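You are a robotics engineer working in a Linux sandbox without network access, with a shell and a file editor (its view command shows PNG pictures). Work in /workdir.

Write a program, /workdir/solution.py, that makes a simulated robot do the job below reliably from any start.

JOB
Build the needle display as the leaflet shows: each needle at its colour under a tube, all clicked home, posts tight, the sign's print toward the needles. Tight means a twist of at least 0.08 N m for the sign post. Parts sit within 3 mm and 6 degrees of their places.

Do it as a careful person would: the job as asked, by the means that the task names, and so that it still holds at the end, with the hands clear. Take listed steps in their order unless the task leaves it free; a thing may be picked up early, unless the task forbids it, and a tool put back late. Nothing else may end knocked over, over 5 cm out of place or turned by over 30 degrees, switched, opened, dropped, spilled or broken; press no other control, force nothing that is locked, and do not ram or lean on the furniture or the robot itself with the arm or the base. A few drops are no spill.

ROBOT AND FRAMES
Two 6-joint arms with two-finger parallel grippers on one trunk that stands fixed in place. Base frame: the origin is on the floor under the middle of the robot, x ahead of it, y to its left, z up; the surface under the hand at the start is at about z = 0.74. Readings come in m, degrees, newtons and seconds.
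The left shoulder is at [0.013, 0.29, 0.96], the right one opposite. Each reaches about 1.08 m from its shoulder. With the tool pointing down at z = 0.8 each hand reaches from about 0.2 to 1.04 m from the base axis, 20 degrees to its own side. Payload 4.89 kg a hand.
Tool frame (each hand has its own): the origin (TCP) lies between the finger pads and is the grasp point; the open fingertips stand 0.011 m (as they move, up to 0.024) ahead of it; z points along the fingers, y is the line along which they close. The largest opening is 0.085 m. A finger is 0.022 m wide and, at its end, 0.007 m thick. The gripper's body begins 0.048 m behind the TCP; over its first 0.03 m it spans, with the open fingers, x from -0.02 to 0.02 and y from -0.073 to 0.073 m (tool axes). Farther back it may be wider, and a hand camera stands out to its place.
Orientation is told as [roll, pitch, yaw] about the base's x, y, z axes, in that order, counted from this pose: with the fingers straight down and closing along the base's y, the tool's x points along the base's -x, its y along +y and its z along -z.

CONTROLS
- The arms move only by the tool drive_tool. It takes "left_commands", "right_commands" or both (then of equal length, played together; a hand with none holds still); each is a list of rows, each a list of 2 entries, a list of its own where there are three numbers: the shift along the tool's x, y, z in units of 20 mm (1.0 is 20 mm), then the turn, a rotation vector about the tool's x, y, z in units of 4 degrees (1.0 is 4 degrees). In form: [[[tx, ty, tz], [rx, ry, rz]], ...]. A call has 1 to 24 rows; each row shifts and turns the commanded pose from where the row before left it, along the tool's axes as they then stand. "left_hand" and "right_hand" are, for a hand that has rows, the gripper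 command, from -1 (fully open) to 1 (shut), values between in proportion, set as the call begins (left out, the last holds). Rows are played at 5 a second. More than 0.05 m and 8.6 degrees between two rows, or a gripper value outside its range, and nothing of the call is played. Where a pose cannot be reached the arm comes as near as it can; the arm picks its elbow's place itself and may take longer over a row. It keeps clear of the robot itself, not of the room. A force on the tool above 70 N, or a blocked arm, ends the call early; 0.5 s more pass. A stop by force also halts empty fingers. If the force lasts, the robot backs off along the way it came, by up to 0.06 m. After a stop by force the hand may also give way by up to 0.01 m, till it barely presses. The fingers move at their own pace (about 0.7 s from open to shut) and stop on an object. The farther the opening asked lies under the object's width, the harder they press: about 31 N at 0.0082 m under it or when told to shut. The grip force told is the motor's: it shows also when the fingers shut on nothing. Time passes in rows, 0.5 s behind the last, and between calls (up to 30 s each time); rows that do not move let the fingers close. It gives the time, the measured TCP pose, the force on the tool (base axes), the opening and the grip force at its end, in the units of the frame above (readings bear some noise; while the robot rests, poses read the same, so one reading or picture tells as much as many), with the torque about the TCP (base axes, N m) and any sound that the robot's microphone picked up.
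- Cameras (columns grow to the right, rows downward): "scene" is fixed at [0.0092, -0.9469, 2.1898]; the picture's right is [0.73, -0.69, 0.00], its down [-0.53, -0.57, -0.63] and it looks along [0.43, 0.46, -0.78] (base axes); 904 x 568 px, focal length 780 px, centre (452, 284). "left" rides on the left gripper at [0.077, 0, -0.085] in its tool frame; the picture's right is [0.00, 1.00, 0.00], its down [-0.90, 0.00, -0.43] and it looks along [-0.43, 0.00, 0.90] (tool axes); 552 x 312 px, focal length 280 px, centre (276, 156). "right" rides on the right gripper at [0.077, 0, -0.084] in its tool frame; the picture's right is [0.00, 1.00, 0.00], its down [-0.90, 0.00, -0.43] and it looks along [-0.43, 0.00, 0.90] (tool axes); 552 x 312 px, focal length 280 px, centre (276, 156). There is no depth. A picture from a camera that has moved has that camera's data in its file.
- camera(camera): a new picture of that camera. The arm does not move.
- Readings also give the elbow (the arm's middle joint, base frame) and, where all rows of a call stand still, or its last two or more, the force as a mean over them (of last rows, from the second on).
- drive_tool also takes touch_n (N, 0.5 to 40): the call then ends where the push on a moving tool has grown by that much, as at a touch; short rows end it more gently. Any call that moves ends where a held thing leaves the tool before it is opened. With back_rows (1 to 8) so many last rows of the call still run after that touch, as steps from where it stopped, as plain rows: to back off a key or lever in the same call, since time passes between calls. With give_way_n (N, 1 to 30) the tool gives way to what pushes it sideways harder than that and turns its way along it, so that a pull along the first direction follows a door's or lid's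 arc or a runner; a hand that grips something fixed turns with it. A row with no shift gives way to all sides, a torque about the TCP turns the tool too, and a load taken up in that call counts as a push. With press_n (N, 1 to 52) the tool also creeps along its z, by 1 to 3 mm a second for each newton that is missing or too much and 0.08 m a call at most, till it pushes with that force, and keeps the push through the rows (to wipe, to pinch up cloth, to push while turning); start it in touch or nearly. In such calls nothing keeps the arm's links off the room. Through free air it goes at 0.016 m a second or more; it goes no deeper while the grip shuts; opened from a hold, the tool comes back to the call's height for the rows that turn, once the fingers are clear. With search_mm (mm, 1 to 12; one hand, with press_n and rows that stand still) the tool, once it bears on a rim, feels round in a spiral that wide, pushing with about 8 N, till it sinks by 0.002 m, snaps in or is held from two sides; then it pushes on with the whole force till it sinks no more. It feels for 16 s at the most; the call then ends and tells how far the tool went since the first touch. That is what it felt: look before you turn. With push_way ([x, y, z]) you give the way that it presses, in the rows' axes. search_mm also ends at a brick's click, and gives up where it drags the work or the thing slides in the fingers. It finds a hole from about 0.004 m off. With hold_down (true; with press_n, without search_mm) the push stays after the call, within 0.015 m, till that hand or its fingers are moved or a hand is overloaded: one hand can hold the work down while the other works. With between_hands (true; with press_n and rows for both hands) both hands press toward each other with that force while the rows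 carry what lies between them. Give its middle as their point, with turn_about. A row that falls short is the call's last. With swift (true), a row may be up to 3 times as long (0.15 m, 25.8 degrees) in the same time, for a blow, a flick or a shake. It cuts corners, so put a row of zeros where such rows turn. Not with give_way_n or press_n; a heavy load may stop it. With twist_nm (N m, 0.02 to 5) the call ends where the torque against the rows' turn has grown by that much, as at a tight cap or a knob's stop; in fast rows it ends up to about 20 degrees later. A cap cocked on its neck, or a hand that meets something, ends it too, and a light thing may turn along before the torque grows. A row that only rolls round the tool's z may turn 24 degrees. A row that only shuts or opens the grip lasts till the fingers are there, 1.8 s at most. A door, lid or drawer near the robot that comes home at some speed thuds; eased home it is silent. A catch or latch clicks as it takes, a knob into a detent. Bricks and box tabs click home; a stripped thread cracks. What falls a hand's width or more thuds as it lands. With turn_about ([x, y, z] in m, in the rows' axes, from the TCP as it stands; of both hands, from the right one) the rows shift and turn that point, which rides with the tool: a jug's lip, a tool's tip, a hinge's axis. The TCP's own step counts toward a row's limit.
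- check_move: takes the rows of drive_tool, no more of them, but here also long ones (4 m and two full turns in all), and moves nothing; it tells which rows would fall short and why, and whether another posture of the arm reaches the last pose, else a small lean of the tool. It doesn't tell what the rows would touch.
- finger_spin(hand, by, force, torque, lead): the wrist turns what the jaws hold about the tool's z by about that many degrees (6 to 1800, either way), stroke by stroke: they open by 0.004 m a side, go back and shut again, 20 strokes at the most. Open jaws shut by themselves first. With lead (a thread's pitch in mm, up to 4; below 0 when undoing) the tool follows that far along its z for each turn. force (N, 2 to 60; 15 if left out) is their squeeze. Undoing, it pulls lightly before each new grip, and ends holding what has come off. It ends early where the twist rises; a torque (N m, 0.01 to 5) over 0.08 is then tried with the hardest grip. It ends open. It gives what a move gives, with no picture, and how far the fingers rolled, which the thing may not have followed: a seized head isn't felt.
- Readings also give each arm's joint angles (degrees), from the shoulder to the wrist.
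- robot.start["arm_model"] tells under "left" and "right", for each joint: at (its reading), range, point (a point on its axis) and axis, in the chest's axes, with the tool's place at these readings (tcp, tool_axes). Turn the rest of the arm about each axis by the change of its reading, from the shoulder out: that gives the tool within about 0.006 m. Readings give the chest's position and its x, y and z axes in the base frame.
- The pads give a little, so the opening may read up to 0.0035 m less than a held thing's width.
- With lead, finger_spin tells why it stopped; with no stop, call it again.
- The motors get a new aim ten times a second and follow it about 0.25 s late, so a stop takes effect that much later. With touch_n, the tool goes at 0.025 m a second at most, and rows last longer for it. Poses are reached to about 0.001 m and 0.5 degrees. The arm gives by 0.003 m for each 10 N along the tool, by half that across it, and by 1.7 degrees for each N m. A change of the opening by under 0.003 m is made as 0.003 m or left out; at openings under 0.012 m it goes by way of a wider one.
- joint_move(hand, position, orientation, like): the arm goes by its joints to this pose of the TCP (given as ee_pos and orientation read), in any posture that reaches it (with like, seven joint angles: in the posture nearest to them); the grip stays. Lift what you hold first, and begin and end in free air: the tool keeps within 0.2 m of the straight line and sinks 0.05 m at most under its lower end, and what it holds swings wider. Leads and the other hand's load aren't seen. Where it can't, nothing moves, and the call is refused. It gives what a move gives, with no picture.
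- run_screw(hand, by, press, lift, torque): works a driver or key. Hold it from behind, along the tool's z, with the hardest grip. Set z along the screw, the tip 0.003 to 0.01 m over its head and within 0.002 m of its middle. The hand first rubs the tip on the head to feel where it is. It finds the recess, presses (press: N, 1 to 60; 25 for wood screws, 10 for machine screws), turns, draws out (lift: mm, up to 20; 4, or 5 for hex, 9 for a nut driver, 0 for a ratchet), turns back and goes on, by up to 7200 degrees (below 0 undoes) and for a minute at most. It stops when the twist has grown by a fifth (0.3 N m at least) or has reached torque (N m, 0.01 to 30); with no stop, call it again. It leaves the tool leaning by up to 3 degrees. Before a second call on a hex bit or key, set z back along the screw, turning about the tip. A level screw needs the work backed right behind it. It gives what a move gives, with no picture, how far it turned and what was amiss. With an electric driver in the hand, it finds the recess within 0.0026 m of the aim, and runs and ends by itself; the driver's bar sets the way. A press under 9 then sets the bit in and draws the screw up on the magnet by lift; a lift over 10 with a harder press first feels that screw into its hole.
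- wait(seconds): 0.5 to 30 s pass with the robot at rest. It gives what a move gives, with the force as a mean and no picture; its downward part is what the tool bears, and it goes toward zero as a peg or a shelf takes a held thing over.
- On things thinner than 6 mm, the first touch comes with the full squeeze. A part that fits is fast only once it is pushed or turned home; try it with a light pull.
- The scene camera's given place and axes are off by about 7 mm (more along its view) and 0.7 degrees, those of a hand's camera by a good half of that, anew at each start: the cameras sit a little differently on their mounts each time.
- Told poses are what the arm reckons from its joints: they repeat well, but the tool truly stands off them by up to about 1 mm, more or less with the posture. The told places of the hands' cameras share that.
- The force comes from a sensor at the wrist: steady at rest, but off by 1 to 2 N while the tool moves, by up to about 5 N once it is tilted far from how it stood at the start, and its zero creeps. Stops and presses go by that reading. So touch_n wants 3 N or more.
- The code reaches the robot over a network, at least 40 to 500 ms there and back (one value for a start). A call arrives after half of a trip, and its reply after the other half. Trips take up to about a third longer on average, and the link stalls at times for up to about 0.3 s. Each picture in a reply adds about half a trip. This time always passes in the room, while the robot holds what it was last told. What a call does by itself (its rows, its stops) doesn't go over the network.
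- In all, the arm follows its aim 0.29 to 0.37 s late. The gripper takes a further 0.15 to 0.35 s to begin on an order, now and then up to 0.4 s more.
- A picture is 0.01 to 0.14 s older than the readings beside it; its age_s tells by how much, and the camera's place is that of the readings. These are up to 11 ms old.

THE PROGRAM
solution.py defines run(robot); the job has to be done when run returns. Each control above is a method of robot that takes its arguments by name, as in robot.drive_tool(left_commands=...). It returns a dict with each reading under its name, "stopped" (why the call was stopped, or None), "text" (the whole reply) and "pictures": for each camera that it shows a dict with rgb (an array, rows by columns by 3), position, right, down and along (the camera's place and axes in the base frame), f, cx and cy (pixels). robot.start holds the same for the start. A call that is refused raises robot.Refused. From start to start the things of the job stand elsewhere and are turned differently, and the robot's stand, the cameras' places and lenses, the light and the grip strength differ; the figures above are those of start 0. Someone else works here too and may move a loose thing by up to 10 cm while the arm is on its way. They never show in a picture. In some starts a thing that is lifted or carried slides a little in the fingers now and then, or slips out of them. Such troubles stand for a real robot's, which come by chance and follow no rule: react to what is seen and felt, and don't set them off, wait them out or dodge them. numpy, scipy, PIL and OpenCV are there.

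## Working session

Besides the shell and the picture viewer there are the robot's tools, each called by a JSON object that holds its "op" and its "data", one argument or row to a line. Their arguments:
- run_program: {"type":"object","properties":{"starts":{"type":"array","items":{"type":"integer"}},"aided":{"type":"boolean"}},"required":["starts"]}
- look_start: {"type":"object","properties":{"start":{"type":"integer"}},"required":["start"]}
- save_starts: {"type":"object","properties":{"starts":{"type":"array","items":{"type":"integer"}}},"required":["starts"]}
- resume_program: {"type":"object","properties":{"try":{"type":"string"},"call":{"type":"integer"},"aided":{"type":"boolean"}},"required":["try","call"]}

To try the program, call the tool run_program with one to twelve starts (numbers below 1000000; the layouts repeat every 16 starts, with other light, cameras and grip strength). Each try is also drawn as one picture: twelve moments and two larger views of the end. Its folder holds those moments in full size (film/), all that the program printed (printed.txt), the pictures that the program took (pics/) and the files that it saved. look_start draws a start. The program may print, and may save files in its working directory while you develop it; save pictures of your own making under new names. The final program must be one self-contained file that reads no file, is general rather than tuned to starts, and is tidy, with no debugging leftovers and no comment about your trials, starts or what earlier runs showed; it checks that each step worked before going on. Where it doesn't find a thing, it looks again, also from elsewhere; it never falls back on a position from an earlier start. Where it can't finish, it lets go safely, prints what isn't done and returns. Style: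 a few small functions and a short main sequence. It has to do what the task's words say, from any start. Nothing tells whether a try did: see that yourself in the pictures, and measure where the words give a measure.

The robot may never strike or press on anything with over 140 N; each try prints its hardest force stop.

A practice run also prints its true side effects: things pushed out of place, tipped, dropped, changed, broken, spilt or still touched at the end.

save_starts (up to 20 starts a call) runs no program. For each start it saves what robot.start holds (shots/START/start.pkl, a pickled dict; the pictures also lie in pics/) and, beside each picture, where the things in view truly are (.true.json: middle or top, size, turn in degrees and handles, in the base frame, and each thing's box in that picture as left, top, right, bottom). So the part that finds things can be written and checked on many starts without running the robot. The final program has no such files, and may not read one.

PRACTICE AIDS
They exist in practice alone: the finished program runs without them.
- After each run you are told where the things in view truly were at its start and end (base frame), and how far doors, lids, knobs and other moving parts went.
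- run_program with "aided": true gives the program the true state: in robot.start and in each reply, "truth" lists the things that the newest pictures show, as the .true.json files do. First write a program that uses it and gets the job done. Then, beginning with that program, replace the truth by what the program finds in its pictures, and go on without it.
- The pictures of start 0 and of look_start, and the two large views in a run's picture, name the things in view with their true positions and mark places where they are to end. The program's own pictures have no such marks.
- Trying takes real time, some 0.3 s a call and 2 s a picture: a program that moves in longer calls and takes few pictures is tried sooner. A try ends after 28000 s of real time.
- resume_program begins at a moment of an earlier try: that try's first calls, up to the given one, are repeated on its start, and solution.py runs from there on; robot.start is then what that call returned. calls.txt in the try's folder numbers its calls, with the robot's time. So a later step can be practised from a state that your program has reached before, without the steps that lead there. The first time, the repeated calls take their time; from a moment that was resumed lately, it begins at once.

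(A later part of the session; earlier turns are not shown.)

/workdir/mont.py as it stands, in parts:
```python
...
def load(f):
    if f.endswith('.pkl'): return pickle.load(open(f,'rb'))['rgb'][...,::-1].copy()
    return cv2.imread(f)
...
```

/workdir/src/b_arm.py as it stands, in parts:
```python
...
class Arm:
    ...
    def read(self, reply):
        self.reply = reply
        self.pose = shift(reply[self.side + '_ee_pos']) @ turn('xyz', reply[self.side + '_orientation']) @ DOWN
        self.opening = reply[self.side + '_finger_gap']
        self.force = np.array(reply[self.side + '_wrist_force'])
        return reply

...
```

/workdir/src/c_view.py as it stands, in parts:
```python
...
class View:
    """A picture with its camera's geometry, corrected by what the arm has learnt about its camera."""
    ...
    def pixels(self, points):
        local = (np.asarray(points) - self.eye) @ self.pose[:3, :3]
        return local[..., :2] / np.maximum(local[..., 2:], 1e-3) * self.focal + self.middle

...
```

View /workdir/view/a.png

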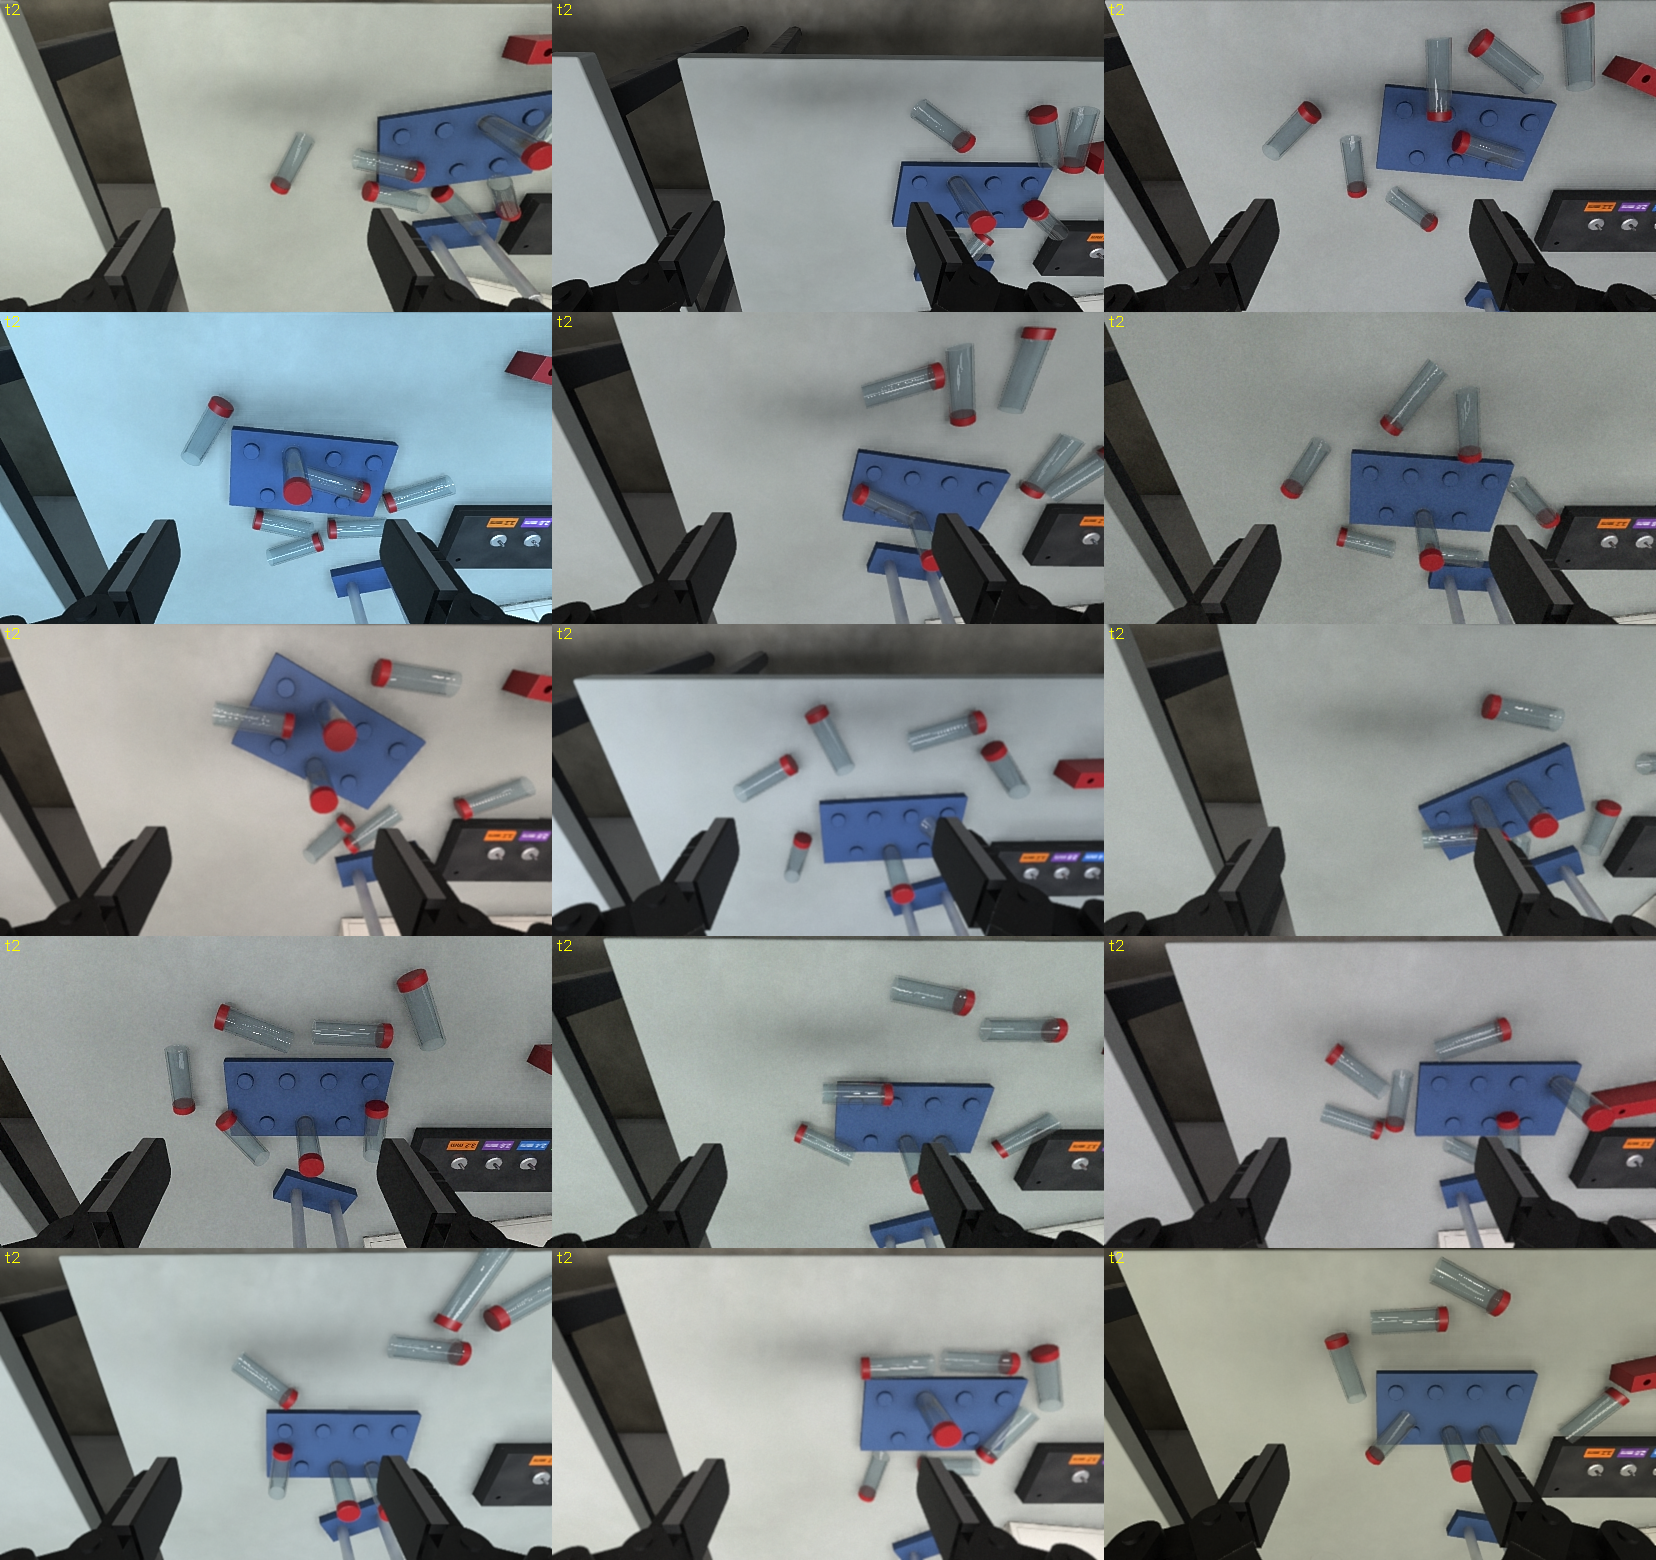

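View /workdir/view/b.png

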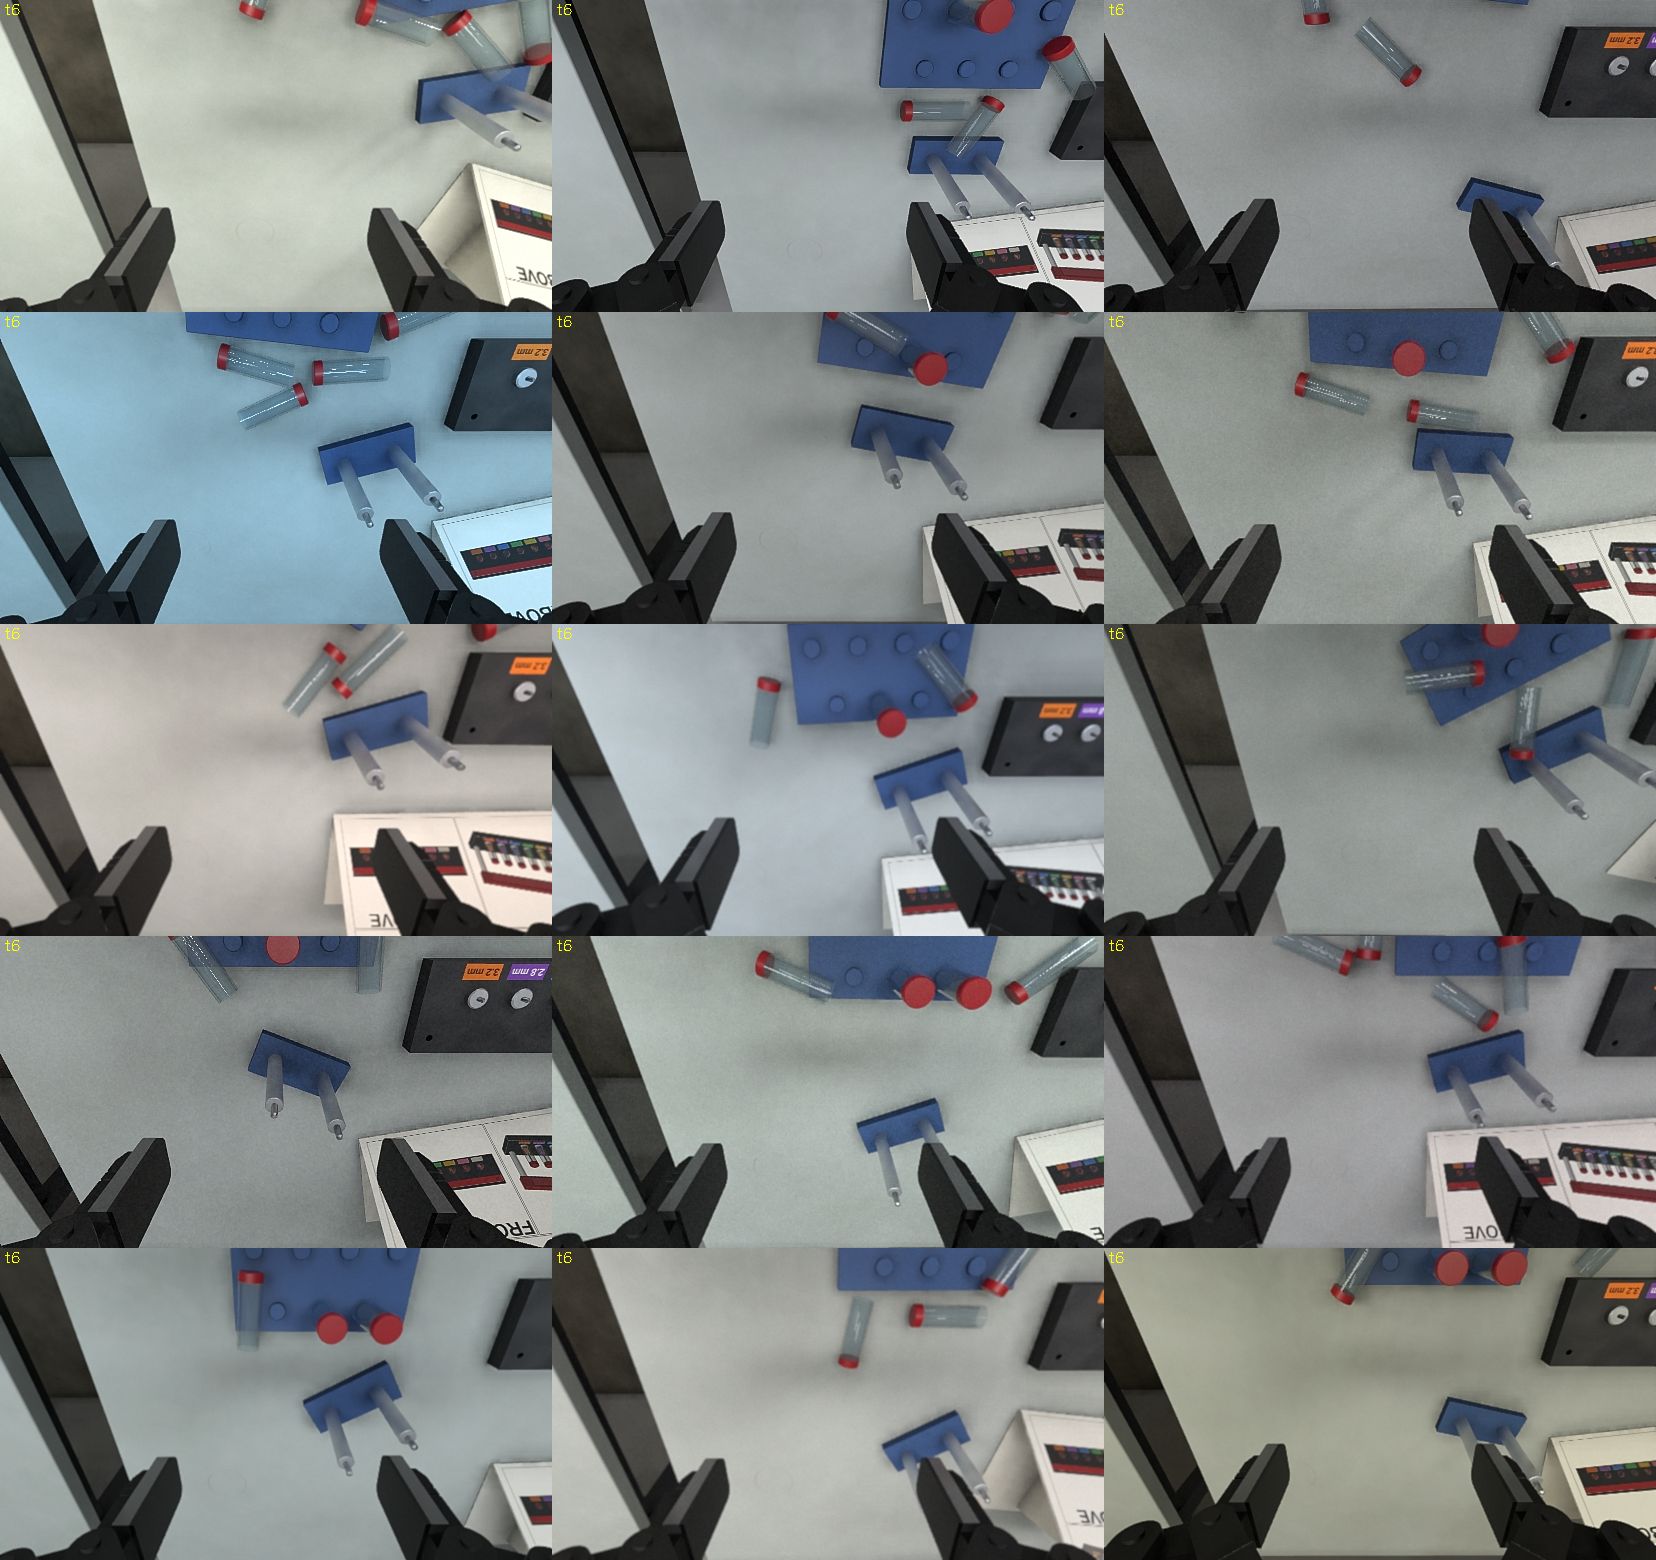

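View /workdir/view/c.png

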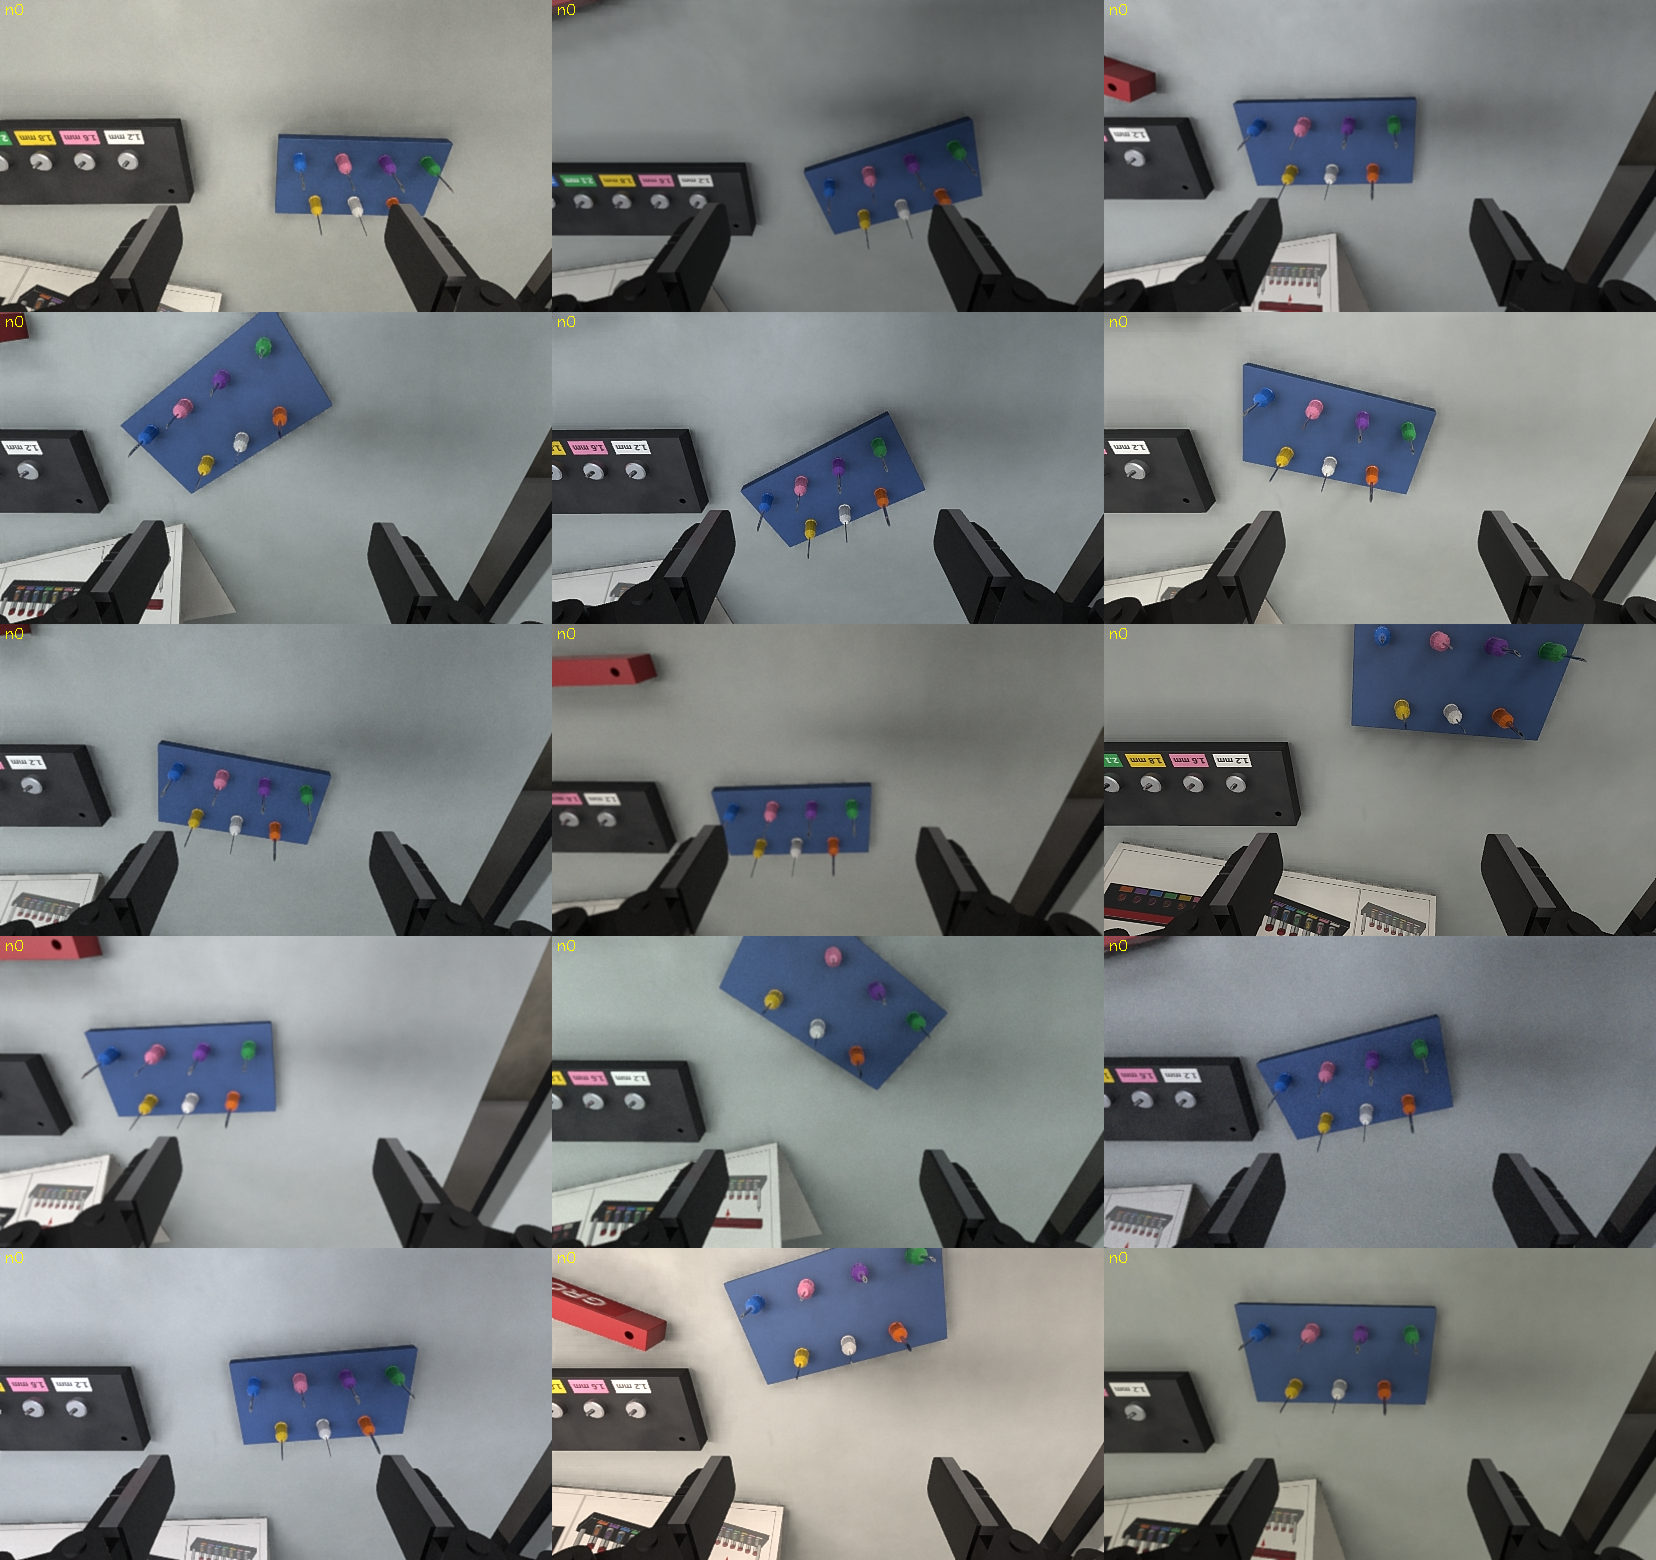

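```bash
cd /workdir
python3 - <<'E'
import json,glob,pickle,collections
S=collections.defaultdict(set)
for f in glob.glob('shots/*/pics/*.true.json')+glob.glob('runs/*/pics/*.true.json'):
    for t in json.load(open(f))['things']: S[t['name']].add(tuple(t['size']))
for f in glob.glob('sv/*/[nt]*.pkl'):
    for t in pickle.load(open(f,'rb'))['truth'] or []: S[t['name']].add(tuple(t['size']))
for k,v in S.items(): print(k,v)
E
ls sv/4/pics | head -30; cat sv/4/pics/$(ls sv/4/pics | grep json | sed -n 5p)
```

```text
header sign {(0.344, 0.02, 0.034)}
white sample needle {(0.013, 0.013, 0.054)}
pink sample needle {(0.013, 0.013, 0.054)}
yellow sample needle {(0.013, 0.013, 0.054)}
green sample needle {(0.013, 0.013, 0.054)}
blue sample needle {(0.013, 0.013, 0.054)}
purple sample needle {(0.013, 0.013, 0.054)}
orange sample needle {(0.013, 0.013, 0.054)}
cover tube {(0.025, 0.025, 0.075)}
sign post {(0.016, 0.016, 0.12)}
000_left.json
000_left.png
000_right.json
000_right.png
000_scene.json
000_scene.png
003_left.json
003_left.png
006_left.json
006_left.png
008_left.json
008_left.png
011_left.json
011_left.png
013_left.json
013_left.png
016_left.json
016_left.png
018_left.json
018_left.png
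021_left.json
021_left.png
024_left.json
024_left.png
026_left.json
026_left.png
031_right.json
031_right.png
033_right.json
033_right.png
{"position": [0.8137, 0.0917, 0.9796], "right": [1.0, 0.0004, 0.0006], "down": [0.0002, -0.9014, 0.4329], "along": [0.0007, -0.4329, -0.9014], "f": 280.5, "cx": 276.0, "cy": 156.0, "age_s": 0.025}
```

```bash
cd /workdir && cat > off.py <<'E'
"""offline helpers"""
import pickle,json,glob,types,numpy as np,cv2
def raw_views(s,side):
    """all pictures of this arm in order: list of dict(rgb,position,...)"""
    out=[]
    for f in sorted(glob.glob(f'sv/{s}/pics/*_{side}.json'))[1:]:
        j=json.load(open(f)); j['rgb']=cv2.imread(f[:-5]+'.png')[...,::-1].copy(); out.append(j)
    return out
def truth(s): return pickle.load(open(f'sv/{s}/cal.pkl','rb'))['truth']
def all_truth(s):
    T=list(truth(s))
    for f in sorted(glob.glob(f'sv/{s}/[nt]*.pkl')):
        for t in pickle.load(open(f,'rb'))['truth'] or []:
            if not any(t['name']==u['name'] and np.linalg.norm(np.subtract(t['centre'],u['centre']))<.004 for u in T): T.append(t)
    return T
E
cat > t6.py <<'E'
from off import *
exec(open('src/a_core.py').read()); exec(open('src/b_arm.py').read()); exec(open('src/c_view.py').read())
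import collections
D=collections.defaultdict(list)
for s in range(16):
    cal=pickle.load(open(f'sv/{s}/cal.pkl','rb')); T=all_truth(s)
    for side,k in (('left','L'),('right','R')):
        P=raw_views(s,side); arm=types.SimpleNamespace(pose=None,opening=.085,camera_error=cal[k][0] if (s,k)!=(4,'R') else np.zeros(6))
        g=np.median(P[0]['rgb'][:190].reshape(-1,3),0)
        meds=np.array([np.median(p['rgb'][:190].reshape(-1,3),0) for p in P])
        print(s,side,g,'lum',np.round(meds.mean(1)).astype(int),'b/r spread',np.round(np.std(meds[:,2]/meds[:,0]),3))
        for p in P[4:]:
            v=View(p,arm); im=cv2.GaussianBlur(v.rgb/g.astype(np.float32),(0,0),1.0)
            for t in T:
                c=np.array(t['centre'])
                if 'needle' in t['name']: pts={t['name'].split()[0]:c+[0,0,-.015],'rack':c+[0.0,0.022,-.027]}
                elif 'tube' in t['name'] and t['tilt']<5: pts={'cap':c+[0,0,.034]}
                elif 'tube' in t['name'] and c[2]<.753: pts={'glass':c}
                elif 'tube' in t['name'] : pts={'glass/board':c}
                elif 'post' in t['name']: pts={'post':c+[0,0,.01]}
                else: pts={'sign':c+[0,0,.017]}
                for n,q in pts.items():
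                    u=v.pixels(q)
                    if 5<u[0]<545 and 5<u[1]<185: D[n].append(im[int(u[1]),int(u[0])])
for n,a in D.items():
    a=np.array(a); l=np.log(a+.05)
    f=np.stack([l.mean(1),l[:,0]-l[:,1],l[:,2]-l[:,1]],1)
    print('%-12s'%n,len(a),'rgb',np.round(np.median(a,0),2),'lum,r-g,b-g p10/50/90',np.round(np.percentile(f,[10,50,90],axis=0).T,2).tolist())
E
python3 t6.py
```

```text
0 left [151. 143. 136.] lum [143 157 134 156 168 164 188 167 162 157] b/r spread 0.033
0 right [141. 128. 121.] lum [130 146 124 151 159 167 179 136 152 153 156 161] b/r spread 0.026
1 left [145. 145. 138.] lum [143 166 123 165 157 163 168 141 150 145] b/r spread 0.012
1 right [156. 160. 151.] lum [156 164 110 155 165 178 167 175 150 173 179 166] b/r spread 0.034
2 left [100. 100. 104.] lum [101 117  84 119 110 107 127  99  91  95] b/r spread 0.043
2 right [122. 124. 127.] lum [124 115  96 105 123 137 116 134 130 128 143 149] b/r spread 0.064
3 left [147. 142. 143.] lum [144 174 103 160 126 141 147 131 129 129] b/r spread 0.047
3 right [103. 100. 106.] lum [103 116 111 101 117 137 148 145 131 137 133 131] b/r spread 0.017
4 left [135. 138. 138.] lum [137 134 102 144 136 136 138 139 133 134] b/r spread 0.032
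4 right [108. 135. 151.] lum [131 135  69 137 160 168 188 129 146 136 159 168] b/r spread 0.06
5 left [103. 106. 109.] lum [106 124 106 133 131 127 121 151 111 119] b/r spread 0.065
5 right [111. 111. 115.] lum [112 136 102 122 129 139 149 125 126 122 136 139] b/r spread 0.024
6 left [131. 128. 123.] lum [127 143 112 146 164 152 151 151 141 139] b/r spread 0.024
6 right [118. 119. 115.] lum [117 130  81 119 132 139 142 110 137 115 133 142] b/r spread 0.038
7 left [104. 108. 109.] lum [107 132  98 139 135 138 142 134 129 129] b/r spread 0.041
7 right [149. 141. 138.] lum [143 147 111 129 156 162 167 145 146 143 172 169] b/r spread 0.033
8 left [137. 133. 128.] lum [133 138 104 136 121 145 137 127 121 132] b/r spread 0.027
8 right [124. 127. 136.] lum [129 133 112 128 150 149 146 131 123 146 150 160] b/r spread 0.039
9 left [103. 104. 100.] lum [102 101  93 109 122 119 114 112  97 107] b/r spread 0.026
9 right [106. 109. 107.] lum [107 117  84 119 124 134 152 138 123 115 123 142] b/r spread 0.021
10 left [140. 137. 139.] lum [139 137 126 148 164 148 152 168 140 163] b/r spread 0.032
10 right [109. 107. 109.] lum [108 131 100 125 132 148 148 117 125 128 135 147] b/r spread 0.061
11 left [109. 111. 108.] lum [109 123 111 127 132 137 133 138 124 132] b/r spread 0.031
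11 right [131. 133. 131.] lum [132 134 107 126 136 145 165 127 130 133 158 142] b/r spread 0.021
12 left [106. 104. 110.] lum [107 114  72 125 116 131 136 128 103 113] b/r spread 0.194
12 right [113. 105. 113.] lum [110 134  98 129 142 165 160 145 135 132 139 153] b/r spread 0.031
13 left [137. 138. 142.] lum [139 164 128 158 159 162 166 154 139 134] b/r spread 0.015
13 right [138. 143. 144.] lum [142 157 126 148 156 183 181 160 160 145 144 152] b/r spread 0.019
14 left [187. 172. 163.] lum [174 196 153 185 167 193 208 178 174 190] b/r spread 0.016
14 right [148. 141. 143.] lum [144 159 131 141 158 173 186 178 159 168 160 174] b/r spread 0.016
15 left [145. 142. 130.] lum [139 147 115 141 126 143 157 135 133 133] b/r spread 0.017
15 right [118. 112. 103.] lum [111 120 100 133 133 128 151 127 134 144 140 138] b/r spread 0.017
white        49 rgb [1.19 1.23 1.22] lum,r-g,b-g p10/50/90 [[-0.03, 0.24, 0.42], [-0.04, -0.01, 0.01], [-0.0, 0.01, 0.03]]
rack         368 rgb [0.44 0.58 0.85] lum,r-g,b-g p10/50/90 [[-0.63, -0.43, -0.25], [-0.3, -0.26, -0.19], [0.31, 0.36, 0.4]]
pink         60 rgb [1.16 0.68 0.89] lum,r-g,b-g p10/50/90 [[-0.35, -0.06, 0.23], [0.47, 0.5, 0.53], [0.22, 0.25, 0.28]]
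yellow       44 rgb [1.22 1.04 0.25] lum,r-g,b-g p10/50/90 [[-0.69, -0.28, -0.12], [0.12, 0.15, 0.18], [-1.4, -1.29, -1.17]]
green        47 rgb [0.29 0.79 0.43] lum,r-g,b-g p10/50/90 [[-0.94, -0.66, -0.34], [-0.95, -0.88, -0.79], [-0.57, -0.53, -0.49]]
blue         49 rgb [0.25 0.57 1.11] lum,r-g,b-g p10/50/90 [[-0.78, -0.51, -0.25], [-0.82, -0.71, -0.63], [0.57, 0.61, 0.66]]
purple       55 rgb [0.63 0.37 0.9 ] lum,r-g,b-g p10/50/90 [[-0.75, -0.43, -0.23], [0.4, 0.47, 0.52], [0.74, 0.82, 0.87]]
orange       47 rgb [1.17 0.59 0.22] lum,r-g,b-g p10/50/90 [[-0.91, -0.51, -0.37], [0.62, 0.65, 0.69], [-0.92, -0.82, -0.72]]
sign         56 rgb [1.23 0.4  0.43] lum,r-g,b-g p10/50/90 [[-0.61, -0.43, -0.17], [0.74, 1.04, 1.22], [0.06, 0.08, 0.11]]
glass        267 rgb [0.94 1.05 1.07] lum,r-g,b-g p10/50/90 [[-0.05, 0.06, 0.21], [-0.14, -0.11, -0.07], [-0.01, 0.02, 0.04]]
glass/board  105 rgb [0.78 0.88 0.96] lum,r-g,b-g p10/50/90 [[-0.24, -0.08, 0.11], [-0.15, -0.11, -0.07], [0.02, 0.08, 0.13]]
post         51 rgb [0.81 0.88 0.95] lum,r-g,b-g p10/50/90 [[-0.23, -0.08, 0.09], [-0.09, -0.06, -0.03], [0.02, 0.07, 0.1]]
cap          72 rgb [1.16 0.39 0.44] lum,r-g,b-g p10/50/90 [[-0.69, -0.44, -0.17], [0.61, 1.0, 1.25], [0.02, 0.07, 0.12]]
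```

```bash
cd /workdir && cat > t7.py <<'E'
from off import *
exec(open('src/a_core.py').read()); exec(open('src/b_arm.py').read()); exec(open('src/c_view.py').read())
# zoomed crops of single parts in light / chroma channels
rows=[]
for s,idx,box in ((0,6,(160,0,460,230)),(14,6,(280,70,552,280)),(6,10,(170,20,470,230)),(9,10,(280,0,552,230))):
    P=raw_views(s,'right'); a=P[0]['rgb'].reshape(-1,3).astype(np.float32); l=a.sum(1); lo,hi=np.percentile(l,[60,85]); g=np.median(a[(l>lo)&(l<hi)],0)
    im=cv2.GaussianBlur(P[idx]['rgb'].astype(np.float32)/g,(0,0),0.8); t=np.log(im+.05)
    x0,y0,x1,y1=box; c=lambda z:cv2.resize(z[y0:y0+200,x0:x0+270],None,fx=1.6,fy=1.6)
    gray=lambda z:np.repeat(np.clip(z,0,255)[...,None],3,2)
    rows.append(np.hstack([c(np.clip(im*170,0,255)[...,::-1]),c(gray(128+t.mean(2)*250)),c(gray(128+(t[...,0]-t[...,1])*900)),c(gray(128+(t[...,2]-t[...,1])*900))]))
cv2.imwrite('view/a.png',np.vstack(rows).astype(np.uint8))
E
python3 t7.py
```

```text
(no output)
```

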